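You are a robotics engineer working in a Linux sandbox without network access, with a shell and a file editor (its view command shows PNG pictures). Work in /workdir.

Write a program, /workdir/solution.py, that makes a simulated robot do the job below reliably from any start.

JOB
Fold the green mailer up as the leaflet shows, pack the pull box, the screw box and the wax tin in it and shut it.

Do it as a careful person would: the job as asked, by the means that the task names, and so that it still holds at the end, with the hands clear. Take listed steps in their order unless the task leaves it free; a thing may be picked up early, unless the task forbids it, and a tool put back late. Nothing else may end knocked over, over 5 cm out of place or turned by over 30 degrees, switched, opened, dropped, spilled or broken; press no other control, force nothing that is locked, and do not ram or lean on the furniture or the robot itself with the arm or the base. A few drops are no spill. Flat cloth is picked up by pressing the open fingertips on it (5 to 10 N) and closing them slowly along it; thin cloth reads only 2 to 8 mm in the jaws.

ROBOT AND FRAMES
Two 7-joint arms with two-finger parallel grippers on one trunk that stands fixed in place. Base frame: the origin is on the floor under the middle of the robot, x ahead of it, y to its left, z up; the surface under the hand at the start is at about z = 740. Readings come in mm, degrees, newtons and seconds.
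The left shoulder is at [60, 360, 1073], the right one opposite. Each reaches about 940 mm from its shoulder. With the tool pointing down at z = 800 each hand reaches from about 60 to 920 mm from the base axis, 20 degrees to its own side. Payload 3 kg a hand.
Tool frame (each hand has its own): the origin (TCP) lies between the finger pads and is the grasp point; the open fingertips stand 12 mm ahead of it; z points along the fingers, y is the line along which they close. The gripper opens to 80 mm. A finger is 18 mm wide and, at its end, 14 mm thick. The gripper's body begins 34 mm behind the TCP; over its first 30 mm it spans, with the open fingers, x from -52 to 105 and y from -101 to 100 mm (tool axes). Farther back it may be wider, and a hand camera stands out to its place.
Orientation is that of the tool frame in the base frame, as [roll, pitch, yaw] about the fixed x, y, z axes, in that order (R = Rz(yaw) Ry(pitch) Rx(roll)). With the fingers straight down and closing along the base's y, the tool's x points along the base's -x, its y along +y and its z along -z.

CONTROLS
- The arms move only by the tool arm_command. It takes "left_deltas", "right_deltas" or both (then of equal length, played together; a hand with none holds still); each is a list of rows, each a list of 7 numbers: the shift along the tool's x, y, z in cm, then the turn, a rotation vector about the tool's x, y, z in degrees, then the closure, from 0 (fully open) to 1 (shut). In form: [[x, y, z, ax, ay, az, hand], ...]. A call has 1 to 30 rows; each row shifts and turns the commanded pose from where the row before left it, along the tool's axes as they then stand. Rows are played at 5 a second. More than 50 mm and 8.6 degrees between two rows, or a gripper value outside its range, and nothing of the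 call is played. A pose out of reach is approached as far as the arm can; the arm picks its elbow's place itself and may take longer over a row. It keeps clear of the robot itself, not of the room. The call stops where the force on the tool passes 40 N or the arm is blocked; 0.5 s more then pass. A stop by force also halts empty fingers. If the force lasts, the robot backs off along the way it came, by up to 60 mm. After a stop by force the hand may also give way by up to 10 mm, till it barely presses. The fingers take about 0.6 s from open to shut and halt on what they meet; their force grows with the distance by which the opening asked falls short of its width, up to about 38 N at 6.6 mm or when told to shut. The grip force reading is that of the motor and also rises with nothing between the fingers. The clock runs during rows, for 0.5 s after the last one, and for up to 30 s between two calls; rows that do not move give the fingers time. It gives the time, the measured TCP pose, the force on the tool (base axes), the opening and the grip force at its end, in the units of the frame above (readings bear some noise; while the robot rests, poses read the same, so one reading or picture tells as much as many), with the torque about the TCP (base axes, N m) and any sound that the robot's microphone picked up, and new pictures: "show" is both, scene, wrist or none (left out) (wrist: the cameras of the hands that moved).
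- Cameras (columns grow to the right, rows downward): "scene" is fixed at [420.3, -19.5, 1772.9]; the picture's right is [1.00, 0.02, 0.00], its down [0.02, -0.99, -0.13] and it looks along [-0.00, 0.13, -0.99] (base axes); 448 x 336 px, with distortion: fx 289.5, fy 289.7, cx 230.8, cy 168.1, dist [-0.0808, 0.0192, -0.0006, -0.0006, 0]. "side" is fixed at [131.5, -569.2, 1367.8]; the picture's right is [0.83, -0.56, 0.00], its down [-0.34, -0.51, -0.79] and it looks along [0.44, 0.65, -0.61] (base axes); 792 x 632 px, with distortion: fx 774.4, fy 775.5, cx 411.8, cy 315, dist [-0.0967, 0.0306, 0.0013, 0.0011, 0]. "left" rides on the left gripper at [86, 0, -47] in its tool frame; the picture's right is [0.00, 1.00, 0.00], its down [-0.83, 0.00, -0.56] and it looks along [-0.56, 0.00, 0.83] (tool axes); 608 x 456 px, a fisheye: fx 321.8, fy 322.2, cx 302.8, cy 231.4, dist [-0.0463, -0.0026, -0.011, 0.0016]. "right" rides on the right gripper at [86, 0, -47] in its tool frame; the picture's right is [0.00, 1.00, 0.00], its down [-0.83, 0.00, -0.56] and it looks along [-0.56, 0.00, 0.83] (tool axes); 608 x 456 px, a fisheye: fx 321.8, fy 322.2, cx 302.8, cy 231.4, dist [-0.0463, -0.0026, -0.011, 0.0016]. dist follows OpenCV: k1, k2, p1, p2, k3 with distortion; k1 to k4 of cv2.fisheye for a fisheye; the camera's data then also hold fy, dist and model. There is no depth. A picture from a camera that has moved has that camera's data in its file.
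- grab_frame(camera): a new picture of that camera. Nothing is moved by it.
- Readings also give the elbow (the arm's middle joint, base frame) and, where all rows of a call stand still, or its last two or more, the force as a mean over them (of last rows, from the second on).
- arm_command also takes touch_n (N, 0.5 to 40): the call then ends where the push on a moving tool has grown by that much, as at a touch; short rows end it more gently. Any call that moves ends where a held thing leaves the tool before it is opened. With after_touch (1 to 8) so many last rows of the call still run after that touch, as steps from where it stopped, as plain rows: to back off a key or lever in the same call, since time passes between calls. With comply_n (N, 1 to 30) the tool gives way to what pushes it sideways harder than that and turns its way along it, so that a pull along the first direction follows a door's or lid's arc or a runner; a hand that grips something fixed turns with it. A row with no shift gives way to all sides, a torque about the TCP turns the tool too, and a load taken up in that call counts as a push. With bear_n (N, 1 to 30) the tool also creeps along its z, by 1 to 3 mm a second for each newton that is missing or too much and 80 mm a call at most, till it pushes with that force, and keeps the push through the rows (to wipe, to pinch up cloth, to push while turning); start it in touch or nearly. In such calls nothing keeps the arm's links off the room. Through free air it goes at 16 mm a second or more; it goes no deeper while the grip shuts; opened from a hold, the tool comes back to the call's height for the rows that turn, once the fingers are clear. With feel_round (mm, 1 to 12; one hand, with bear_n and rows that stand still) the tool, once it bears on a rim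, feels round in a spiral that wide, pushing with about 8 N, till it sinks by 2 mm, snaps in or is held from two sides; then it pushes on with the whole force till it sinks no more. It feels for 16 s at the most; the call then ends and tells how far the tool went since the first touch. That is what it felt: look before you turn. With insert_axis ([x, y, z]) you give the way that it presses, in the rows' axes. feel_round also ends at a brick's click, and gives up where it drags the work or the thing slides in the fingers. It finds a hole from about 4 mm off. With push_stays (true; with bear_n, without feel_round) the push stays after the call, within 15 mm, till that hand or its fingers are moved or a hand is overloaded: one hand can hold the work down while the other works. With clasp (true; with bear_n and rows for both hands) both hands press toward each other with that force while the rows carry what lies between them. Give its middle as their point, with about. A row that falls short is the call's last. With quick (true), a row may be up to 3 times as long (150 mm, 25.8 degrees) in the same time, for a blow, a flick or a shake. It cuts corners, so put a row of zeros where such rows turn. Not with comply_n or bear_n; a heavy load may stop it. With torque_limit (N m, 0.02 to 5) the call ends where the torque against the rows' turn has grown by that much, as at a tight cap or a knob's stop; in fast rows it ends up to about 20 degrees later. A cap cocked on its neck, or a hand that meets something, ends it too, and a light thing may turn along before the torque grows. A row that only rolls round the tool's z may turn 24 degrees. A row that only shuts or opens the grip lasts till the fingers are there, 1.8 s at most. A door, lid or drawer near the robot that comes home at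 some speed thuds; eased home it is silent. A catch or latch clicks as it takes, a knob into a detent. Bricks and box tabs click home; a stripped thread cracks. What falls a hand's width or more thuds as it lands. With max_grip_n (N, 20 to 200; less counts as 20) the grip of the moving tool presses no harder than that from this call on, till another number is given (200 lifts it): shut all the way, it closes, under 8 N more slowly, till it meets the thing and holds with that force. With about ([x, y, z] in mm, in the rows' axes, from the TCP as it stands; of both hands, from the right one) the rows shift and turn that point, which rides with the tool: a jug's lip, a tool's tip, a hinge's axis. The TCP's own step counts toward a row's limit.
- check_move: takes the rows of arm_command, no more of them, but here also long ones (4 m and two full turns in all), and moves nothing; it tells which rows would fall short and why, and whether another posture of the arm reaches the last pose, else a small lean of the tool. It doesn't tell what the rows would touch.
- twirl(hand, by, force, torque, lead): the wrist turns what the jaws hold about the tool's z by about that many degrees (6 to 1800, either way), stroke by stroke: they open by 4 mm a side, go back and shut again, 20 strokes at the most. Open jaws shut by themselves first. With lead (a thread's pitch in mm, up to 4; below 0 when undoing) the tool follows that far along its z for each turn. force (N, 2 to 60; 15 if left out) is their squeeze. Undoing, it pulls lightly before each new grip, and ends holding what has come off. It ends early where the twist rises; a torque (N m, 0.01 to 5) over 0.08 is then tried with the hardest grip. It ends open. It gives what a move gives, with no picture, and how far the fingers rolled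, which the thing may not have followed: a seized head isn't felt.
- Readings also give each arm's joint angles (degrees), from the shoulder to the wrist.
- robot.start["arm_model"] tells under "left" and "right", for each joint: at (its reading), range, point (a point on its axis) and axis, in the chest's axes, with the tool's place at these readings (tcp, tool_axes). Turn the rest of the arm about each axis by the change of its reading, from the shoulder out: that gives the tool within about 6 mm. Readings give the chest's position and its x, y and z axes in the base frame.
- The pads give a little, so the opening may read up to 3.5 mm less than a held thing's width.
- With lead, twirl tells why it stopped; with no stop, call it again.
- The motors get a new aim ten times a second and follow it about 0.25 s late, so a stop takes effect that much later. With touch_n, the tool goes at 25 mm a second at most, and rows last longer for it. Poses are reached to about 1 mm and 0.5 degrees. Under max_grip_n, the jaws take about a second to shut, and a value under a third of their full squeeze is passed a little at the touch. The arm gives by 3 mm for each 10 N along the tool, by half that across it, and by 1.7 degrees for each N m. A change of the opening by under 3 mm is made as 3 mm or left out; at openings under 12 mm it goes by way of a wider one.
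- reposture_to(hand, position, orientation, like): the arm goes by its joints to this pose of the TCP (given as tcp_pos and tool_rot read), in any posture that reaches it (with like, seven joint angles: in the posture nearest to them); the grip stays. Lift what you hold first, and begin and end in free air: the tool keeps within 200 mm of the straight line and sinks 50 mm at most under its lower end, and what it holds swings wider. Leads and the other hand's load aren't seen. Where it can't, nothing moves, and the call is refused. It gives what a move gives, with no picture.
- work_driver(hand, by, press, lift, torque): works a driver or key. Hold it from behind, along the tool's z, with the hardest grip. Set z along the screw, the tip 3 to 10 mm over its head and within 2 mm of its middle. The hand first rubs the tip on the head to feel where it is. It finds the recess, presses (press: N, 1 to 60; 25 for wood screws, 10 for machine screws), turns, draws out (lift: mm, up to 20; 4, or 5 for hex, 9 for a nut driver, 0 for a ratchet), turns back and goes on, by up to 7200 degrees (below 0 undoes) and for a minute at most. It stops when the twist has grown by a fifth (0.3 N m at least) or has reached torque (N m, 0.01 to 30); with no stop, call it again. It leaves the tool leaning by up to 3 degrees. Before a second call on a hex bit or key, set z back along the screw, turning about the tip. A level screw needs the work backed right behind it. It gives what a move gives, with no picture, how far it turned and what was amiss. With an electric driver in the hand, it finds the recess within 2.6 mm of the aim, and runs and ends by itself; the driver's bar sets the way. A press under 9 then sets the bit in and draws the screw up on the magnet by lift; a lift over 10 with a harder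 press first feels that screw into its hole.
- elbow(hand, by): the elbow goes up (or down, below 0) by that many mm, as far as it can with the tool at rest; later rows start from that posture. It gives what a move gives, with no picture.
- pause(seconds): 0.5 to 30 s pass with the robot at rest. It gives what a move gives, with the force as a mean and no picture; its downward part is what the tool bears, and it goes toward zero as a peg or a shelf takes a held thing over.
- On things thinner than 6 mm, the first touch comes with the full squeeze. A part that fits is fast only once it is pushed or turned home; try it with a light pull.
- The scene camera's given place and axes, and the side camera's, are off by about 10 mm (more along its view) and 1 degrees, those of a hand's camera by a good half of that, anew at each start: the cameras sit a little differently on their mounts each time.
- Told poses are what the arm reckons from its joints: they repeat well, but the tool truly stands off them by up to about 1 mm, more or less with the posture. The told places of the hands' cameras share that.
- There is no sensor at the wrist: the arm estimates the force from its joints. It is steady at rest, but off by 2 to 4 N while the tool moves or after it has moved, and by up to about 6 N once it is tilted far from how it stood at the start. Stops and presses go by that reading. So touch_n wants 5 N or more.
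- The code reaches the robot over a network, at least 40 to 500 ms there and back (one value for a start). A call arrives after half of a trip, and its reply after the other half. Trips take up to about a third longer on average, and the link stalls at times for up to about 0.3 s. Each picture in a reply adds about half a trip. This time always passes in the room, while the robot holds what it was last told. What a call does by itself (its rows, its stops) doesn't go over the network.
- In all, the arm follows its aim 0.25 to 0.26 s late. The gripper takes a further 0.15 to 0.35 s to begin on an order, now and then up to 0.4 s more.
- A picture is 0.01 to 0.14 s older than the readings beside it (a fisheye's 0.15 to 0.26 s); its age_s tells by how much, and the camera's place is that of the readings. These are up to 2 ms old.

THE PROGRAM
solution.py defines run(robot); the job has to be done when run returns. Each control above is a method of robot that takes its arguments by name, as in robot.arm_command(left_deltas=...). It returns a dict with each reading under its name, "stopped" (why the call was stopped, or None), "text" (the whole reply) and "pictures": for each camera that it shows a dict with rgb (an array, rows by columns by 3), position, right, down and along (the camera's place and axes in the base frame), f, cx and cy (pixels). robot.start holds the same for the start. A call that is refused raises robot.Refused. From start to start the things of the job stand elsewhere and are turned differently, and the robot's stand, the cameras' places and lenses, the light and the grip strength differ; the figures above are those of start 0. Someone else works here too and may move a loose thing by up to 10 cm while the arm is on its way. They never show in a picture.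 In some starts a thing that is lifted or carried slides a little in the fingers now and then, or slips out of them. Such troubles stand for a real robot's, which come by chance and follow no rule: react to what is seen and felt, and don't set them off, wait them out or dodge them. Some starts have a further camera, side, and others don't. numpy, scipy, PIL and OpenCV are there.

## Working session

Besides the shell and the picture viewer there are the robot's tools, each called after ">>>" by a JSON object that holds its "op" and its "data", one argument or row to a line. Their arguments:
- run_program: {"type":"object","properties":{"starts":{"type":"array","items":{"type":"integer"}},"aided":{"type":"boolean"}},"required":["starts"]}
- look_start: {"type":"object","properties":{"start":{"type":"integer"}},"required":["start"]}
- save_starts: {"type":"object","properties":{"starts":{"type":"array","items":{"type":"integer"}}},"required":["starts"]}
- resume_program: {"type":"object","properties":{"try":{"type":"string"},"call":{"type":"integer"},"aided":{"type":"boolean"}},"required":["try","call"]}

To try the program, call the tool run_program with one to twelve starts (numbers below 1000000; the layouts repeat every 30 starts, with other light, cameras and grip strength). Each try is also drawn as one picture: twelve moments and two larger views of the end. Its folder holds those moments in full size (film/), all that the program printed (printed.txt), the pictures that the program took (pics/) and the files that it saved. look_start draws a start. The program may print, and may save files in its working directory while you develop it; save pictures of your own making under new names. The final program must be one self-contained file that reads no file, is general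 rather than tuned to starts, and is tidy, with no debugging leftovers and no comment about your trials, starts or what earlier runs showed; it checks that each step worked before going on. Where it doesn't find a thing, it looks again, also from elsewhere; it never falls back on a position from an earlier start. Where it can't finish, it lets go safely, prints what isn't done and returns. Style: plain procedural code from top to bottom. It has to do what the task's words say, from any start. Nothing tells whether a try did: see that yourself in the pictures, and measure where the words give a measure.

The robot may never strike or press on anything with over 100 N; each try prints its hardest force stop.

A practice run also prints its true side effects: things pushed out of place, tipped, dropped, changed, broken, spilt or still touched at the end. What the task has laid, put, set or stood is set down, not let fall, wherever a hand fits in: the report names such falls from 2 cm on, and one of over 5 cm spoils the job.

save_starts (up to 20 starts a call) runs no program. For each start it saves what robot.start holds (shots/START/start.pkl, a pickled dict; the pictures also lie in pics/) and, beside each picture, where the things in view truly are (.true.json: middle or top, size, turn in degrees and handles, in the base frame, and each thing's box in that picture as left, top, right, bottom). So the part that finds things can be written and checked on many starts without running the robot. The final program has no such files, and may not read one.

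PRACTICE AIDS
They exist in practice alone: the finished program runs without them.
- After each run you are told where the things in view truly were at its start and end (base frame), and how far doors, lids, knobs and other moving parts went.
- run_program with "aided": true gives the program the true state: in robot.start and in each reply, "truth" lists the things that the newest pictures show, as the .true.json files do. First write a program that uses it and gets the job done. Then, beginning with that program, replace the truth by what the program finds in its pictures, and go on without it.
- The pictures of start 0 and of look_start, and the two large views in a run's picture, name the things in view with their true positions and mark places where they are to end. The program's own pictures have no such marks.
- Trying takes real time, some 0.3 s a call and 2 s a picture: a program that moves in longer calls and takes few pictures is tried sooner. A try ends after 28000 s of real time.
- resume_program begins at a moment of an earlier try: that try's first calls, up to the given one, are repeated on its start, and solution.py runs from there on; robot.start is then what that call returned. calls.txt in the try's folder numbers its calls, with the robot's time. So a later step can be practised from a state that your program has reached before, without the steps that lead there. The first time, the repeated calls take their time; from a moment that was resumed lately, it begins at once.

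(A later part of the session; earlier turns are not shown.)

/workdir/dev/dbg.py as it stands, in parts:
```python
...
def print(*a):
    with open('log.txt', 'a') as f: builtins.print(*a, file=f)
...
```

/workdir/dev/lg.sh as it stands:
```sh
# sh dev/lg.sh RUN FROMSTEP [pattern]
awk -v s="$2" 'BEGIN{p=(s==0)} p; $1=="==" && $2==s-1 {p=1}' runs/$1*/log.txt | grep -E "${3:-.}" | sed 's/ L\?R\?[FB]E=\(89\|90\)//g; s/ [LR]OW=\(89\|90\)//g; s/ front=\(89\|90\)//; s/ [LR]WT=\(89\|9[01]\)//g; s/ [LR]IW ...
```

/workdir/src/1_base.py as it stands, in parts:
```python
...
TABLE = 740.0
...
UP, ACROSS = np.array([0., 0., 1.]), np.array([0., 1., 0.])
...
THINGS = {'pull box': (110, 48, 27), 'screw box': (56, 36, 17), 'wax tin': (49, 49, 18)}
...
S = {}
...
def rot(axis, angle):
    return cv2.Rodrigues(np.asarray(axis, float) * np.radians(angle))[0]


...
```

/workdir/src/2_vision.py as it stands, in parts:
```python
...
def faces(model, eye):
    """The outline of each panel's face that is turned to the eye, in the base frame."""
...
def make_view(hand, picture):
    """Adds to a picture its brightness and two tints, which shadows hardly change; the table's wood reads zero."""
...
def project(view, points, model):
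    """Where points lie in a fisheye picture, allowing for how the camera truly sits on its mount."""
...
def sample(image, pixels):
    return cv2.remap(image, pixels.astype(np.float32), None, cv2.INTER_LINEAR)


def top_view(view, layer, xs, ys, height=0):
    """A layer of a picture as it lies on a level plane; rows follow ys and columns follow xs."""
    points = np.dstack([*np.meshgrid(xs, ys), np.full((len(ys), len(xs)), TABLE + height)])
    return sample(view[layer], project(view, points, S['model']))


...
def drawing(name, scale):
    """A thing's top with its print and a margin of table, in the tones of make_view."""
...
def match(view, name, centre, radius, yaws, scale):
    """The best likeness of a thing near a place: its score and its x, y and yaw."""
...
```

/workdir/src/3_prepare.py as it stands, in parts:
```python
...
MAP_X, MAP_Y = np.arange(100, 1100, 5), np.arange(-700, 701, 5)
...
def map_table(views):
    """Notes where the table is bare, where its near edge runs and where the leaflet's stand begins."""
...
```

```bash
cd /workdir && sh dev/lg.sh 061_start14 4 | head -48 | cut -c1-170; for r in runs/06[01]* runs/059*; do echo $r; grep -A1 -E "take_front_wall:8(8[0-9]|7[0-9]|9[0-9]).*" $r/log.txt | grep -B1 -E "look:" | grep take_front | sed 's/.*w2\.[0-9] //; s/back=.*//' | tr '\n' ';'; echo; done
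```

```text
  347 bend_front_wall:853 l(10.9,87.6,22.5) w80.0 F4 (453,-1,741,0,t0) front=45 back=70
  349 bend_front_wall:854 l(11.6,87.3,15.5) w80.0 F23 (453,-1,741,0,t0) front=45 back=70
  352 bend_front_wall:855 l(12.0,87.2,15.5) w80.0 F22 (454,-1,741,0,t0) front=45 back=70
  354 bend_front_wall:855 l(12.0,87.1,15.5) w80.0 F22 (454,-1,741,0,t0) front=45 back=70
  356 bend_front_wall:856 l(12.2,87.1,15.7) w80.0 F23 r(-107.6,-41.4,25.3) w50.1 F4 (454,-1,741,0,t0) front=45 back=70
  359 bend_front_wall:857 l(12.9,86.6,15.5) w80.0 F18 r(-45.5,-41.8,55.9) w50.1 F6 (455,-1,741,1,t0) front=115 back=70
  361 bend_front_wall:858 l(13.1,86.7,15.5) w80.0 F19 r(-22.6,-41.4,37.6) w49.7 F20 (456,-2,741,1,t0) front=147 back=70 LFE=-26 RFE=-26
  382 bend_front_wall:859 l(13.3,86.7,15.5) w80.0 F19 r(-20.7,-41.3,35.0) w49.7 F13 (456,-2,741,1,t0) front=151 back=70 LFE=-44 RFE=-44
  386 bend_front_wall:860 l(13.3,86.7,15.5) w80.0 F19 r(-151.0,-41.7,59.5) w50.1 F4 (456,-2,741,1,t0) back=70 LFE=-23 RFE=-23
  387 bend_front_wall:861 l(13.3,86.6,15.5) w80.0 F20 r(-140.4,-69.9,199.6) w50.1 F3 (456,-2,741,1,t0) back=70 LFE=-23 RFE=-23
  389 bend_front_wall:862 l(11.9,87.4,23.0) w80.0 F2 r(-140.4,-70.0,199.7) w50.1 F3 (455,-1,741,1,t0) back=70 LFE=-23 RFE=-23
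  391 bend_front_wall:863 l(1.3,157.9,244.0) w80.0 F3 r(-140.2,-69.9,199.6) w50.1 F4 (455,-1,741,1,t0) LFE=-23 RFE=-23
  392 look:451 l(1.4,157.6,243.8) w80.0 F1 (455,-1,741,1,t0) back=70 LFE=-23 RFE=-23
  395 look:451 l(1.3,157.4,243.8) w80.0 F3 (455,-1,741,1,t0) LFE=-23 RFE=-23
  396 look:451 l(1.3,157.6,243.7) w80.0 F3 (455,-1,741,1,t0) LFE=-23 RFE=-23
  fit v23 q=1.03 (454.4,-1.6,1.0) back=70 lid=1 flap=0 LFE=-24 RFE=-23 | (455,-1,741,1,t0) LFE=-23 RFE=-23
== 4 400.8
  406 take_front_wall:877 r(-66.3,-63.6,96.7) w40.0 F4 (455,-1,741,1,t0) back=70 LFE=-23 RFE=-23
  408 take_front_wall:878 r(-60.2,-63.4,46.8) w40.0 F2 (455,-1,741,1,t0) back=70 LFE=-23 RFE=-23
  409 take_front_wall:879 r(-57.0,-63.6,46.8) w2.7 F2 (454,-1,742,1,t0) back=70 LFE=-23 RFE=-23
  410 take_front_wall:880 r(-57.0,-63.6,46.8) w2.9 F2 (454,-1,742,1,t0) back=70 LFE=-23 RFE=-23
  411 take_front_wall:882 r(-56.7,-63.3,43.9) w2.7 F6 (454,0,748,1,t9) front=99 back=70 LFE=-23 RFE=-23
  412 look:451 r(-56.4,-63.8,44.1) w2.7 F4 (454,-1,747,1,t8) front=98 back=70 LFE=-23 RFE=-23
  413 look:452 r(-56.3,-63.7,44.3) w2.7 F6 (454,-1,747,1,t8) front=98 back=70 LFE=-23 RFE=-23
  fit v24 q=0.79 (453.8,-8.4,0.5) back=77 lid=0 flap=8 LFE=-20 RFE=-23 | (454,-1,747,1,t8) front=98 back=70 LFE=-23 RFE=-23
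  415 fold_ears:905 r(-55.0,-57.3,44.2) w2.7 F6 (454,-1,747,1,t9) front=99 back=70 LFE=-23 RFE=-23
  417 fold_ears:905 r(-55.0,-57.3,44.3) w2.7 F6 (454,-1,747,1,t8) front=98 back=70 LFE=-23 RFE=-23
  419 fold_ears:906 l(-98.6,130.7,43.6) w36.0 F3 r(-55.0,-57.5,44.4) w2.7 F6 (454,-1,747,1,t8) front=98 back=70 LFE=-23 RFE=-23
  426 fold_ears:907 l(-22.2,90.8,44.0) w36.0 F4 r(-54.9,-57.9,45.4) w2.9 F8 (455,-2,745,1,t5) front=95 back=73 LFE=151 RFE=-23
  446 fold_ears:908 l(-22.1,90.8,44.1) w36.0 F4 r(-55.0,-56.9,45.1) w2.9 F6 (455,-1,745,1,t5) front=94 back=73 LFE=149 RFE=-23
  449 fold_ears:909 l(-20.1,188.3,81.9) w36.0 F0 r(-54.9,-56.9,45.1) w2.9 F6 (455,-1,745,1,t5) front=94 LFE=148 RFE=-23
  453 fold_ears:911 l(100.4,144.1,41.0) w0.0 F5 r(-55.0,-56.9,45.2) w2.9 F7 (455,-1,744,1,t4) front=94 back=73 RFE=-23
  456 fold_ears:913 l(13.0,107.9,41.5) w0.0 F7 r(-54.7,-58.3,45.6) w2.9 F9 (456,-3,744,0,t3) front=93 back=87 LFE=121 LBE=96 LW=60 RFE=-23
  458 fold_ears:914 l(40.3,181.6,50.3) w0.0 F3 r(-55.0,-57.9,45.5) w2.9 F9 (455,-2,744,1,t3) front=93 LFE=121 LBE=47 LW=28 RFE=-23
  463 fold_ears:915 l(33.7,175.7,41.1) w36.0 F2 r(-55.0,-57.2,45.3) w2.7 F6 (455,-1,744,1,t3) front=93 LFE=121 LBE=47 LW=28 RFE=-23
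  466 fold_ears:916 l(20.6,87.2,41.7) w36.0 F4 r(-54.8,-57.1,45.3) w2.7 F7 (455,-1,743,1,t3) front=93 back=77 LFE=118 LBE=143 LW=28 RFE=-23
  487 fold_ears:917 l(20.6,87.2,41.7) w36.0 F4 r(-54.7,-57.1,45.2) w2.7 F6 (455,-1,743,1,t3) front=93 back=75 LFE=113 LBE=142 LW=28 RFE=-23
  490 fold_ears:918 l(7.5,208.0,105.8) w36.0 F2 r(-54.5,-57.0,45.2) w2.9 F8 (455,-1,744,1,t3) front=92 LBE=68 LW=28 RFE=-23
  492 raise_side:936 l(6.9,208.1,200.9) w36.0 F2 r(-54.6,-56.9,45.1) w2.9 F7 (455,-1,744,1,t3) front=92 back=66 LW=28 RFE=-23
  494 raise_side:936 l(-9.3,219.8,199.8) w36.0 F3 r(-54.7,-57.0,45.1) w2.9 F7 (455,-1,743,1,t3) front=92 back=66 LW=28 RFE=-23
  496 raise_side:936 l(-9.5,220.3,200.0) w0.0 F3 r(-54.7,-57.0,45.1) w2.9 F9 (455,-1,743,1,t3) front=92 back=66 LW=28 RFE=-23
  498 raise_side:937 l(-31.4,235.4,17.2) w0.0 F10 r(-36.1,-57.7,78.3) w4.7 F4 (464,0,768,2,t6) front=92 back=65 LOW=-5 LWT=-5 LIW=-5 RFE=-23
  502 raise_side:938 l(-32.1,196.5,62.8) w0.0 F3 r(-55.0,-56.9,46.0) w2.7 F8 (454,-1,743,1,t2) front=92 back=65 LBE=68 LOW=6 LIW=-13 RFE=-23
  506 raise_side:940 l(-5.3,132.7,115.6) w0.0 F3 r(-55.0,-56.9,45.9) w2.7 F7 (454,-1,744,1,t2) front=92 LBE=68 LW=27 LOW=6 LIW=-13 RFE=-23
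  508 roll_side:990 l(-5.4,153.6,99.8) w49.9 F3 r(-55.0,-56.9,45.8) w2.7 F8 (454,-1,744,1,t2) front=92 LBE=68 LW=27 LOW=6 LIW=-13 RFE=-23
  512 roll_side:991 l(-5.0,87.8,77.8) w49.9 F4 r(-55.0,-56.9,45.8) w2.7 F8 (454,-1,743,1,t2) front=92 back=65 LBE=68 LW=27 LOW=6 LIW=-13 RFE=-23
  514 roll_side:992 l(-5.2,81.3,65.3) w50.1 F4 r(-55.0,-56.9,45.8) w2.9 F6 (455,-1,743,1,t2) front=92 back=65 LFE=95 LBE=68 LW=27 LOW=6 LIW=-13 RFE=-23
  515 push_back_wall:947 l(-5.3,81.5,65.3) w50.1 F4 r(-54.8,-58.0,46.6) w2.9 F2 (455,-1,742,1,t0) back=65 LFE=93 LBE=68 LW=27 LOW=6 LIW=-13 RFE=-23
runs/060_start10
F10 (456,-3,742,1,t0) front=90 ;F13 (456,-1,742,1,t0) front=90 ;
runs/060_start15

runs/060_start19
F12 (455,-2,741,1,t0) front=90 ;F14 (455,-3,742,1,t0) front=90 ;
runs/060_start26

runs/060_start28
F10 (456,-2,741,1,t0) front=90 ;F14 (454,-4,742,0,t0) front=90 ;
runs/060_start3

runs/061_start14
F6 (454,0,748,1,t9) front=99 ;F9 (448,-5,743,2,t3) front=92 ;
runs/061_start15
F12 (457,0,742,1,t0) front=90 ;F11 (457,0,742,1,t0) front=90 ;
runs/061_start22

runs/061_start26
F9 (453,0,741,1,t0) front=90 ;F7 (452,0,741,0,t0) front=90 ;
runs/061_start3
F9 (457,-2,742,1,t0) front=90 ;F9 (461,-2,742,1,t0) front=90 ;
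runs/061_start5
F5 (455,-1,747,1,t8) front=98 ;F10 (456,-1,742,7,t1) front=92 ;
runs/059_start1

runs/059_start15

runs/059_start22

runs/059_start7
```

```bash
cd /workdir && grep -h "work" runs/0[45]*_start14/log.txt runs/0[45]*_start5/log.txt; ls runs/061_start14/ | head -30; ls runs/061_start14/pics | head; cat dev/lib.py | head -40
```

```text
{'work': 450, 'flat': 450, 'crease': 420, 'stand': np.int64(925)}
{'work': 450, 'flat': 450, 'crease': 420, 'stand': np.int64(925)}
calls.txt
film
film.png
log.txt
pics
printed.txt
solution.py
state_0.pkl
state_1.pkl
state_2.pkl
state_3.pkl
state_4.pkl
v000.pkl
v001.pkl
v002.pkl
v003.pkl
v004.pkl
v005.pkl
v006.pkl
v007.pkl
v008.pkl
v009.pkl
v010.pkl
v011.pkl
v012.pkl
v013.pkl
v014.pkl
v015.pkl
v016.pkl
v017.pkl
000_left.json
000_left.png
000_right.json
000_right.png
000_scene.json
000_scene.png
000_side.json
000_side.png
006_left.json
006_left.png
import numpy as np, cv2, json, pickle
from scipy.spatial.transform import Rotation as Rot
np.set_printoptions(precision=1, suppress=True, linewidth=200)
S = {'cmd': {}}
HANDS = ('left', 'right')
def rpy2R(r): return Rot.from_euler('xyz', r, degrees=True).as_matrix()
def unit(v):
    v = np.asarray(v, float); return v / np.linalg.norm(v)
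def frame(z, x):
    z = unit(z); x = np.asarray(x, float); x = unit(x - z * (x @ z))
    return np.column_stack([x, np.cross(z, x), z])
def rot(axis, deg): return Rot.from_rotvec(unit(axis) * np.radians(deg)).as_matrix()
def sind(a): return np.sin(np.radians(a))
def cosd(a): return np.cos(np.radians(a))
def init(robot):
    S['robot'] = robot; S['last'] = robot.start
    for h in HANDS:
        S['cmd'][h] = (*pose(h), float(np.clip(1 - robot.start[h + '_width'] / 80, 0, 1)))
def pose(h):
    r = S['last']; return np.array(r[h + '_tcp_pos'], float), rpy2R(r[h + '_tool_rot'])
def sync(h): S['cmd'][h] = (*pose(h), S['cmd'][h][2])
def play(paths, step=30, astep=7, **kw):
    """paths: {hand: [(p,R,g),...]} base frame, equal lengths"""
    rows = {h: [] for h in paths}
    cur = {h: S['cmd'][h] for h in paths}
    for k in range(len(next(iter(paths.values())))):
        n = 1; seg = {}
        for h in paths:
            p0, R0, g0 = cur[h]; p, R, g = paths[h][k]
            p = p0 if p is None else np.asarray(p, float); R = R0 if R is None else R; g = g0 if g is None else g
            rv = Rot.from_matrix(R0.T @ R).as_rotvec()
            n = int(max(n, np.ceil(np.linalg.norm(p - p0) / step), np.ceil(np.degrees(np.linalg.norm(rv)) / astep)))
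            seg[h] = (p - p0, rv, R0, g); cur[h] = (p, R, g)
        for h, (d, rv, Rc, g) in seg.items():
            for i in range(n):
                rows[h].append([float(v) for v in (*(Rc.T @ d / n / 10), *np.degrees(rv / n), g)])
                Rc = Rc @ Rot.from_rotvec(rv / n).as_matrix()
    N = len(next(iter(rows.values())))
    for i in range(0, N, 30):
        r = S['last'] = S['robot'].arm_command(**{h + '_deltas': rows[h][i:i + 30] for h in rows}, **kw)grep: runs/0[45]*_start5/log.txt: No such file or directory
```

View /workdir/runs/061_start14/film.png

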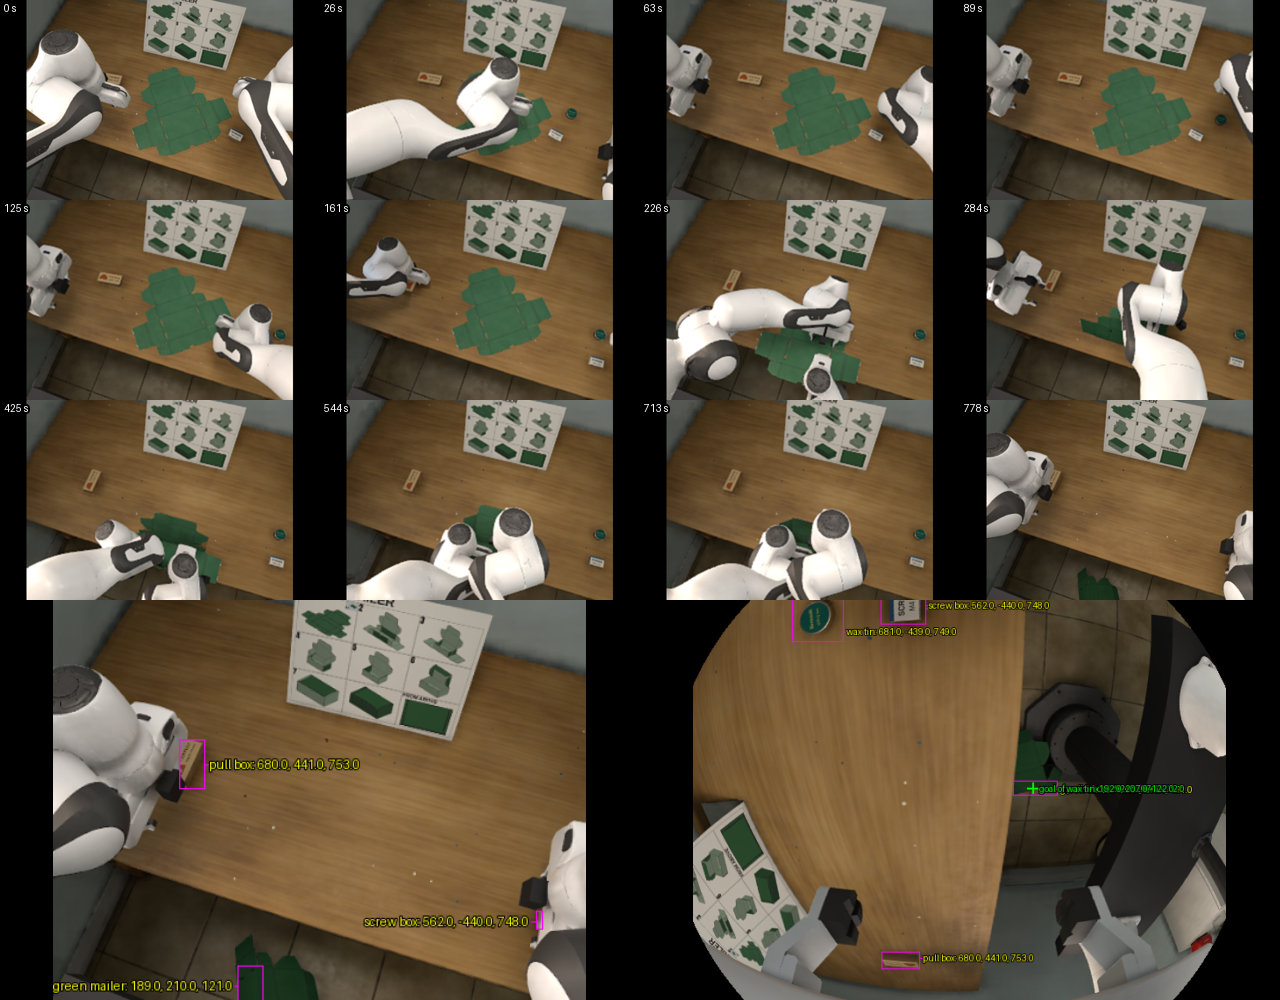

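```bash
cd /workdir && cat dev/mock.py | head -30; cat > dev/m.py <<'P'
import sys,pickle,glob,numpy as np,cv2
src=''.join(open(f).read() for f in sorted(glob.glob('src/*.py'))); exec(src)
ims=[]
for r in sys.argv[1:]:
    st=pickle.load(open(f'runs/{r}/state_0.pkl','rb')); S.update(st)
    vs=[pickle.load(open(f'runs/{r}/v{i:03d}.pkl','rb')) for i in range(4)]
    views=[make_view(v['hand'],v['pic']) for v in vs]
    for v in views: v['rgbf']=v['rgb'].astype(np.float32)
    map_table(views)
    rgb=[top_view(v,'rgbf',MAP_X,MAP_Y) for v in views[2:]]
    t=np.hstack([rgb[0],np.dstack([S['table']*255.]*3)])
    ims.append(t[::-1]); print(r,{k:S[k] for k in ('work','flat','crease','stand')})
ims=[np.hstack(ims[i:i+3]) for i in range(0,len(ims),3)]
cv2.imwrite('/tmp/m.png',np.uint8(np.vstack(ims))[...,::-1])
P
python dev/m.py 061_start14 061_start5 061_start3 061_start26 061_start15 061_start22
```

```text
import numpy as np
from scipy.spatial.transform import Rotation as Rot
import geo
class Mock:
    class Refused(Exception): pass
    def __init__(s, S, poses, lim=6):
        s.S = S; s.P = {h: [np.array(p, float), R, g] for h, (p, R, g) in poses.items()}; s.t = 0; s.lim = lim; s.start = s.reply()
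    def reply(s):
        r = {'time_s': round(s.t, 1), 'stopped': None, 'text': '', 'truth': []}
        for h, (p, R, g) in s.P.items():
            r.update({h + '_tcp_pos': p.copy(), h + '_tool_rot': Rot.from_matrix(R).as_euler('xyz', degrees=True), h + '_force': [0, 0, 0], h + '_torque': [0, 0, 0], h + '_width': 80 * (1 - g), h + '_grip_force': 5})
        return r
    def pause(s, seconds): s.t += seconds; return s.reply()
    def grab_frame(s, camera): return s.reply()
    def arm_command(s, **kw):
        rows = {h: kw[h + '_deltas'] for h in s.P if h + '_deltas' in kw}; worst = {}
        for i in range(len(next(iter(rows.values())))):
            for h in rows:
                d = rows[h][i]; p, R, g = s.P[h]
                s.P[h] = [p + R @ np.array(d[:3]) * 10, R @ Rot.from_rotvec(np.radians(d[3:6])).as_matrix(), d[6]]
            s.t += .2
            B, o = s.S['B'], s.S['o']
            out = geo.clear({h: (B.T @ (p - o), B.T @ R, max(80 * (1 - g), 0)) for h, (p, R, g) in s.P.items()}, s.S.get('fold'), s.lim, s.S.get('skip', ()))
            for h in rows:
                p, R, g = s.P[h]; d = np.linalg.norm(p - 207 * R[:, 2] - [60, 360 if h == 'left' else -360, 1073])
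                if d < 320: out[h[0] + '.near'] = d - 320
                if d > 740: out[h[0] + '.far'] = 740 - d
            for k, v in out.items():
                if v < worst.get(k, (99, 0))[0]: worst[k] = (v, i)
        if worst: print('      !', ' '.join(f'{k}={v:.0f}@{i}' for k, (v, i) in sorted(worst.items(), key=lambda kv: kv[1])[:7]))
061_start14 {'work': 450, 'flat': 450, 'crease': 420, 'stand': np.int64(925)}
061_start5 {'work': 450, 'flat': 450, 'crease': 420, 'stand': np.int64(890)}
061_start3 {'work': 450, 'flat': np.int64(425), 'crease': np.int64(395), 'stand': np.int64(720)}
061_start26 {'work': 450, 'flat': np.int64(430), 'crease': np.int64(400), 'stand': np.int64(725)}
061_start15 {'work': 450, 'flat': np.int64(440), 'crease': np.int64(410), 'stand': np.int64(735)}
061_start22 {'work': 450, 'flat': np.int64(440), 'crease': np.int64(410), 'stand': np.int64(735)}
```

View /tmp/m.png

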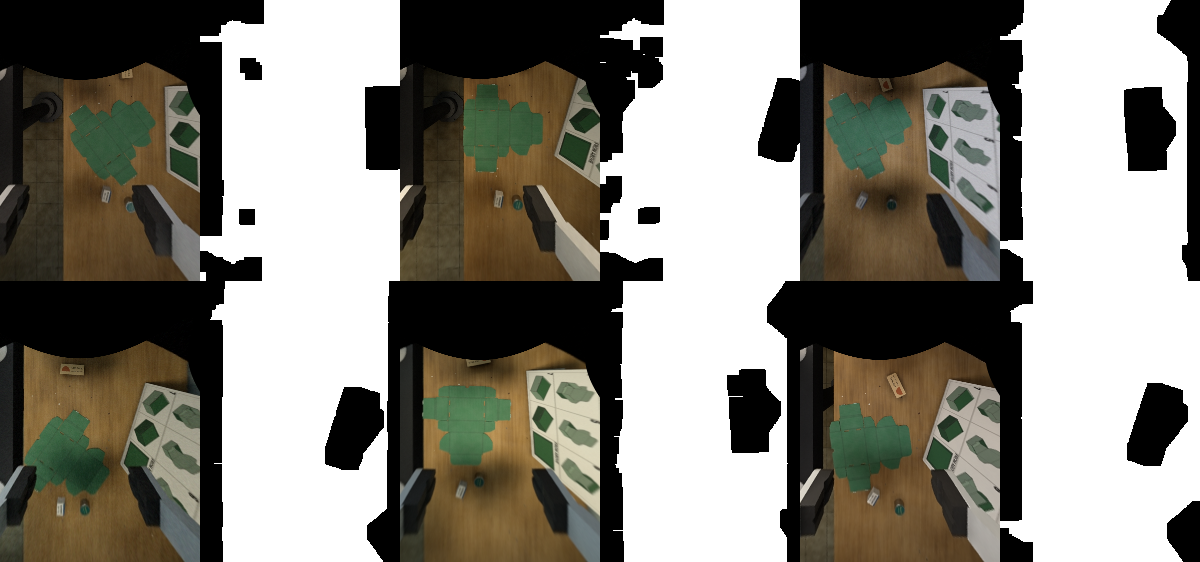

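```bash
cd /workdir && cat > dev/m2.py <<'P'
import sys,pickle,glob,numpy as np,cv2,warnings
warnings.simplefilter('ignore')
src=''.join(open(f).read() for f in sorted(glob.glob('src/*.py'))); exec(src)
np.set_printoptions(precision=1,suppress=True,linewidth=220)
seen=set()
for r in sorted(glob.glob('runs/0[456]*'))[::-1]:
    n=r.split('start')[1]
    if n in seen or not glob.glob(r+'/v003.pkl') or not glob.glob(r+'/state_0.pkl'): continue
    seen.add(n)
    st=pickle.load(open(f'{r}/state_0.pkl','rb')); S.update(st)
    vs=[pickle.load(open(f'{r}/v{i:03d}.pkl','rb')) for i in range(4)]
    views=[make_view(v['hand'],v['pic']) for v in vs]
    T=np.vstack([top_view(v,'tone',MAP_X,np.arange(-400,401,10)) for v in views])
    T[(T==0).all(-1)]=np.nan
    P=np.nanmedian(T,0)
    near=np.vstack(faces(S['model'],UP))[:,0].min()
    D=np.nanmedian(T[:,3:,0]-T[:,:-3,0],0)
    print(r,round(near),[(int(MAP_X[i]+7),round(float(D[i]),2)) for i in range(len(D)) if D[i]>0.15 and D[i]==D[max(i-3,0):i+4].max() and MAP_X[i]<620], P[[(x-100)//5 for x in (190,250,390,450)]].round(2).tolist().__repr__().replace('0000000','')[:0], *[np.round(P[(x-100)//5].astype(float),2).tolist() for x in (250,390,450)])
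P
python dev/m2.py
```

```text
runs/061_start5 415 [(212, 0.92), (417, 0.7)]  [-0.64, 0.16, -0.2] [-0.48, 0.18, -0.23] [0.24, 0.01, -0.09]
runs/061_start3 230 [(212, 2.36)]  [0.2, 0.01, -0.04] [0.16, 0.1, -0.13] [0.19, 0.09, -0.11]
runs/061_start26 215 [(212, 2.26)]  [0.21, 0.04, -0.14] [0.19, 0.1, -0.17] [0.16, 0.38, -0.16]
runs/061_start22 247 [(207, 1.17), (262, 0.76)]  [-0.59, 0.19, -0.21] [0.21, 0.67, -0.14] [0.22, 0.16, -0.1]
runs/061_start15 215 [(212, 2.21)]  [0.11, 0.01, -0.05] [0.17, 0.6, -0.15] [0.16, 0.61, -0.15]
runs/061_start14 442 [(212, 0.74), (417, 0.56)]  [-0.34, 0.17, -0.19] [-0.37, 0.18, -0.22] [0.22, -0.0, -0.02]
runs/060_start28 357 [(207, 1.19), (317, 0.63)]  [-0.59, 0.19, -0.26] [0.11, 0.01, -0.06] [0.1, 0.02, -0.08]
runs/060_start19 245 [(212, 1.38), (262, 0.49)]  [-0.31, 0.19, -0.2] [0.15, 0.02, -0.12] [0.16, 0.02, -0.11]
runs/060_start10 262 [(212, 2.37)]  [0.15, 0.01, -0.04] [0.14, 0.47, -0.16] [0.13, 0.11, -0.11]
runs/059_start7 314 [(212, 0.91), (262, 0.86)]  [-0.62, 0.22, -0.27] [0.13, 0.08, -0.15] [0.18, 0.6, -0.17]
runs/059_start1 276 [(207, 0.82), (312, 0.55)]  [-0.72, 0.21, -0.31] [0.15, 0.06, -0.15] [0.15, 0.05, -0.14]
runs/044_start0 236 [(212, 2.42)]  [0.28, 0.01, -0.04] [0.21, 0.45, -0.17] [0.21, 0.09, -0.15]
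```

```bash
cd /workdir && sh dev/lg.sh 061_start3 1 "spot|Could|==" | head -32; sh dev/lg.sh 061_start14 1 "spot|Could|==|pick|set_aside|withdraw|TEXT" | head -24 | cut -c1-150
```

```text
  spot v8 wax tin [ 553.9 -294.7  268. ] [0.92] | ([553.0, -294.0, 749.0], -89.0, 0)
  spot v9 wax tin [ 560. -440.  272.] [0.94] | ([559.0, -440.0, 749.0], -89.0, 0)
  spot v10 screw box [ 409.7 -284.2  241. ] [0.79] | ([409.0, -283.0, 748.0], -119.0, 0)
  spot v11 screw box [ 439.1 -440.1  271. ] [0.86] | ([440.0, -439.0, 748.0], -90.0, 0)
  spot v12 pull box None [0.71] | ([516.0, 303.0, 753.0], 109.0, 0)
  spot v16 pull box [515.6 303.2 110. ] [0.75, 0.31, 0.75, 0.42] | ([516.0, 303.0, 753.0], 109.0, 0)
  spot v17 pull box None [0.7] | ([516.0, 303.0, 753.0], 109.0, 0)
  spot v21 pull box [515.9 302.6 111. ] [0.75, 0.31, 0.75, 0.41] | ([516.0, 303.0, 753.0], 109.0, 0)
  spot v22 pull box None [0.7] | ([516.0, 303.0, 753.0], 109.0, 0)
  spot v26 pull box [516.3 301.9 111. ] [0.75, 0.31, 0.74, 0.42] | ([516.0, 303.0, 753.0], 109.0, 0)
  spot v27 pull box None [0.71] | ([516.0, 303.0, 753.0], 109.0, 0)
  spot v31 pull box [516.6 303.6 109. ] [0.75, 0.31, 0.75, 0.42] | ([516.0, 303.0, 753.0], 109.0, 0)
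  spot v32 pull box None [0.72] | ([516.0, 303.0, 753.0], 109.0, 0)
  spot v36 pull box [516.3 301.8 111. ] [0.75, 0.31, 0.75, 0.41] | ([516.0, 303.0, 753.0], 109.0, 0)
  spot v37 pull box None [0.71] | ([516.0, 303.0, 753.0], 109.0, 0)
Could not clear the space round it: the pull box does not keep its place ['run:1343', 'clear_space:723', 'set_aside:708', 'pick:678', 'approach:669']
  spot v41 pull box [516.3 301.9 111. ] [0.76, 0.31, 0.75, 0.42] | ([516.0, 303.0, 753.0], 109.0, 0)
  spot v42 pull box None [0.71] | ([516.0, 303.0, 753.0], 109.0, 0)
  spot v46 pull box [515.3 301.5 112. ] [0.75, 0.31, 0.75, 0.42] | ([516.0, 303.0, 753.0], 109.0, 0)
  spot v47 pull box [516.6 303.9 110. ] [0.73] | ([516.0, 303.0, 753.0], 109.0, 0)
  spot v48 pull box [521. 440. 179.] [0.88] | ([520.0, 440.0, 753.0], 179.0, 0)
== 1 295.0
== 2 326.7
== 3 455.5
== 4 514.2
== 5 670.3
== 6 819.6
== 7 883.0
== 8 946.0
== 9 1008.0
  spot v69 pull box [521. 440. 179.] [0.81] | ([520.0, 440.0, 753.0], 179.0, 0)
== 10 1040.2
  spot v8 wax tin [ 739.2 -303.6  265. ] [0.94] | ([741.0, -304.0, 749.0], -94.0, 0)
  66 pick:680 r(-68.1,-301.1,47.1) w75.0 F2 (614,-21,741,37,t0) 
  68 pick:681 r(-68.4,-300.9,17.3) w75.0 F2 (614,-21,741,37,t0) 
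  70 pick:682 r(-68.5,-300.9,17.3) w47.6 F2 (614,-21,741,37,t0) 
  71 pick:684 r(-68.4,-300.9,41.6) w47.6 F2 (614,-21,741,37,t0) 
  TEXT 72.6 stopped in row 6 (right hand): the held thing left the tool; the commanded pose is now the measured one
  73 set_aside:712 r(-154.8,-350.5,41.8) w30.0 F1 (614,-21,741,37,t0) 
Could not clear the space round it: stopped in row 6 (right hand): the held thing left the tool; the commanded pose is now the measured one ['run:1343
  74 withdraw:216 r(-154.6,-350.5,14.6) w0.0 F2 (614,-21,741,37,t0) 
  76 withdraw:224 r(-154.7,-350.4,14.6) w12.0 F2 (614,-21,741,37,t0) 
  77 withdraw:224 r(-155.3,-350.5,64.2) w12.0 F1 (614,-21,741,37,t0) 
  78 withdraw:230 r(-154.9,-350.4,64.4) w12.0 F1 (614,-21,741,37,t0) 
  spot v9 wax tin [ 722.9 -348.5  273. ] [0.95] | ([724.0, -349.0, 749.0], -86.0, 0)
  spot v10 wax tin [ 722.9 -349.5  273. ] [0.94] | ([724.0, -349.0, 749.0], -86.0, 0)
  101 pick:680 r(-108.8,-327.7,47.0) w74.6 F1 (614,-21,741,37,t0) 
  103 pick:681 r(-109.0,-328.0,16.9) w74.6 F2 (614,-21,741,37,t0) 
  105 pick:682 r(-109.1,-328.0,16.7) w47.3 F1 (614,-21,741,37,t0) 
  106 pick:684 r(-109.1,-328.0,42.2) w47.3 F4 (614,-21,741,37,t0) 
  108 set_aside:712 r(-197.6,-374.4,42.1) w47.3 F2 (614,-21,741,37,t0) 
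  109 set_aside:713 r(-197.7,-374.5,17.2) w47.3 F3 (614,-21,741,37,t0) 
  110 set_aside:714 r(-197.8,-374.4,17.2) w65.3 F4 (614,-21,741,37,t0) 
  112 set_aside:715 r(-198.1,-374.6,91.6) w65.3 F2 (614,-21,741,37,t0) 
  113 set_aside:716 r(-198.1,-374.7,91.6) w65.3 F3 (614,-21,741,37,t0) 
  spot v11 wax tin [ 680.8 -439.   273. ] [0.94] | ([681.0, -439.0, 749.0], -86.0, 0)
```

```bash
cd /workdir && cat > dev/m3.py <<'P'
import sys,pickle,glob,numpy as np,cv2
src=''.join(open(f).read() for f in sorted(glob.glob('src/*.py'))); exec(src)
rows=[]
for r,i,name in [a.split(':') for a in sys.argv[1:]]:
    name=name.replace('_',' ')
    S.update(pickle.load(open(f'runs/{r}/state_0.pkl','rb')))
    v=pickle.load(open(f'runs/{r}/v{int(i):03d}.pkl','rb')); view=make_view(v['hand'],v['pic']); view['rgbf']=view['rgb'].astype(np.float32)
    t=v['truth'][name]; sc,pl=match(view,name,t['centre'],8,np.r_[t['yaw']+np.arange(-4,5),t['yaw']+180+np.arange(-4,5)],1)
    xs,ys=np.meshgrid(np.arange(-64,65),np.arange(-34,35)); P=np.dstack([xs,-ys,np.zeros_like(xs)])@rot(UP,pl[2]).T+[pl[0],pl[1],TABLE+THINGS[name][2]]
    px=project(view,P,S['model']); rgb=sample(view['rgbf'],px); tone=sample(view['tone'],px)
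    d=np.zeros_like(tone); T=drawing(name,1); h,w=T.shape[:2]; d[34-h//2:34-h//2+h,64-w//2:64-w//2+w]=T
    rows.append(np.hstack([rgb,128+tone*150,128+d*150])); print(r,i,sc,pl, 'face',tone[14:18,70:110].mean((0,1)).round(2),'dome',tone[32:40,28:40].mean((0,1)).round(2),'table',tone[:4].mean((0,1)).round(2),tone[-4:].mean((0,1)).round(2))
cv2.imwrite('/tmp/m.png',cv2.resize(np.uint8(np.clip(np.vstack(rows),0,255))[...,::-1],None,fx=2.5,fy=2.5))
P
grep -h "spot.*pull" runs/06[01]*/log.txt | awk '{print}' | grep -v "start3" | sed 's/|.*//' | awk 'NR%3==0' | cut -c1-90 | head -20; python dev/m3.py 061_start3:12:pull_box 061_start3:14:pull_box 061_start3:48:pull_box 061_start3:69:pull_box
```

```text
  spot v13 pull box [478. 440. 180.] [0.8] 
  spot v12 pull box [488.6 308.5 191. ] [0.83] 
  spot v12 pull box [547.5 329.5 245. ] [0.83] 
  spot v7 pull box [461.1 260.5  -4. ] [0.87, 0.35, 0.88, 0.39] 
  spot v7 pull box [578.  397.1  44. ] [0.9, 0.31, 0.34, 0.35] 
  spot v38 pull box [561. 439.  -1.] [0.87] 
  spot v13 pull box [522. 441. 179.] [0.88] 
  spot v15 pull box [679. 440.   1.] [0.82] 
  spot v13 pull box [479. 440. 179.] [0.82] 
  spot v12 pull box [572.9 185.2 117. ] [0.79] 
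  spot v20 pull box [461.7 260.7  -4. ] [0.84] 
  spot v7 pull box [516.  302.6 111. ] [0.75, 0.31, 0.75, 0.42] 
  spot v17 pull box None [0.7] 
  spot v26 pull box [516.3 301.9 111. ] [0.75, 0.31, 0.74, 0.42] 
  spot v32 pull box None [0.72] 
  spot v41 pull box [516.3 301.9 111. ] [0.76, 0.31, 0.75, 0.42] 
  spot v47 pull box [516.6 303.9 110. ] [0.73] 
  spot v7 pull box [689.2 393.1 155. ] [0.87, 0.34, 0.43, 0.39] 
061_start3 12 0.70367527 [516.93969262 303.34202014 110.        ] face [ 0.14  0.08 -0.09] dome [-0.33 -0.41  0.09] table [-0.27  0.14  0.02] [-0.28 -0.03  0.03]
061_start3 14 0.652619 [516.61995042 304.27108673 109.        ] face [ 0.43  0.08 -0.15] dome [-0.08 -0.25  0.09] table [-0.16 -0.01  0.  ] [-0.01 -0.01  0.01]
061_start3 48 0.88168085 [520.9998477  439.98254759 179.        ] face [ 0.03  0.08 -0.08] dome [-0.95 -0.56  0.29] table [-0.61 -0.05  0.1 ] [-0.66 -0.05  0.08]
061_start3 69 0.8058079 [520.9998477  439.98254759 179.        ] face [-0.01  0.07 -0.06] dome [-0.84 -0.51  0.29] table [-0.28 -0.04  0.04] [-0.57 -0.05  0.07]
```

View /tmp/m.png

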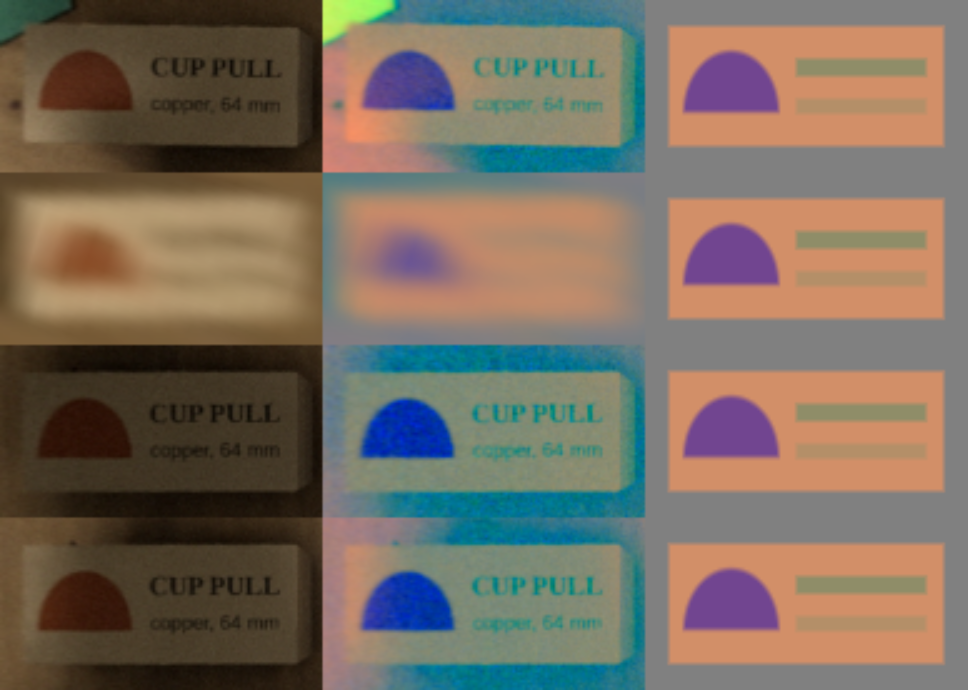

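```bash
cd /workdir && nproc && cat > dev/m4.py <<'P'
import sys,pickle,glob,numpy as np,cv2,re
from multiprocessing import Pool
cv2.setNumThreads(1)
src=''.join(open(f).read() for f in sorted(glob.glob('src/*.py'))); exec(src)
if len(sys.argv)>1: exec(open(sys.argv[1]).read())
def job(a):
    r,i,name,close=a
    S.update(pickle.load(open(f'{r}/state_0.pkl','rb')))
    v=pickle.load(open(f'{r}/v{i:03d}.pkl','rb')); view=make_view(v['hand'],v['pic'])
    t=v['truth'].get(name); out=[]
    for nm in THINGS:
        if close and nm==name:
            _,rough=match(view,nm,t['centre'],130,range(0,360,12),2)
        elif close: _,rough=match(view,nm,t['centre'],130,range(0,360,12),2)
        else: _,rough=match(view,nm,(560,0.6*view['position'][1]),330,range(0,360,12),3)
        if rough is None: continue
        sc,pl=match(view,nm,rough,6,rough[2]+np.arange(-9,9.1,1),1)
        tt=v['truth'].get(nm); err=np.linalg.norm(pl[:2]-tt['centre'][:2]) if tt and pl is not None else 999
        out.append((nm,close and nm==name,round(float(sc),2),round(float(err),1),r[5:],i))
    return out
jobs=[]
for r in sorted(glob.glob('runs/059*')+glob.glob('runs/06*')):
    if not glob.glob(r+'/state_0.pkl'): continue
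    jobs+=[(r,i,None,False) for i in range(4)]
    L=[m for m in re.findall(r'spot v(\d+) (\w+ \w+) [^\n]*?\[([\d.]+)\] \|',open(r+'/log.txt').read())]
    jobs+=[(r,int(i),n,True) for i,n,_ in L[:12]]
res=sum(Pool().map(job,jobs),[])
for nm in THINGS:
    R=[x for x in res if x[0]==nm]
    print(nm,'close true',sorted((x[2],x[3],x[4],x[5]) for x in R if x[1])[:5],'err max',max(x[3] for x in R if x[1]),'mean',np.mean([x[3] for x in R if x[1] and x[3]<8]).round(2))
    print('  far true',sorted(x[2] for x in R if not x[1] and x[3]<8)[:14])
    print('  false',sorted(((x[2],x[3],x[4],x[5]) for x in R if x[3]>=8),reverse=True)[:5])
P
time python dev/m4.py
```

```text
2
pull box close true [(0.39, 47.0, '059_start22', 37), (0.53, 0.1, '059_start1', 35), (0.53, 0.1, '059_start7', 44), (0.7, 1.0, '061_start3', 12), (0.7, 1.0, '061_start3', 17)] err max 47.0 mean 1.08
  far true [0.54, 0.59, 0.71, 0.71, 0.74, 0.75, 0.75, 0.75, 0.8, 0.82, 0.83, 0.83, 0.83, 0.84]
  false [(0.43, 240.4, '061_start5', 2), (0.43, 237.5, '061_start14', 2), (0.42, 567.0, '061_start26', 18), (0.42, 566.6, '060_start26', 18), (0.42, 552.4, '061_start14', 12)]
screw box close true [(0.58, 1.1, '059_start22', 41), (0.62, 1.1, '059_start1', 43), (0.79, 0.9, '060_start15', 10), (0.79, 1.4, '061_start15', 10), (0.8, 0.9, '059_start15', 10)] err max 2.2 mean 1.2
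  far true [0.68, 0.75, 0.75, 0.75, 0.75, 0.75, 0.76, 0.76, 0.76, 0.8, 0.81, 0.81, 0.81, 0.81]
  false [(0.63, 10.1, '061_start14', 10), (0.54, 10.1, '061_start14', 9), (0.35, 468.3, '060_start26', 3), (0.35, 467.2, '061_start26', 3), (0.34, 581.5, '059_start1', 2)]
wax tin close true [(0.88, 0.0, '060_start15', 8), (0.88, 1.0, '059_start7', 9), (0.88, 1.4, '061_start15', 8), (0.89, 0.0, '059_start15', 8), (0.9, 1.0, '059_start7', 8)] err max 2.0 mean 0.91
  far true [0.4, 0.41, 0.56, 0.78, 0.81, 0.82, 0.83, 0.83, 0.84, 0.87, 0.88, 0.88, 0.88, 0.88]
  false [(0.64, 8.0, '059_start7', 2), (0.33, 319.7, '061_start5', 10), (0.31, 583.3, '060_start28', 2), (0.28, 388.4, '059_start1', 35), (0.27, 355.9, '059_start7', 44)]
real	2m36.394s
user	4m49.966s
sys	0m1.644s
```

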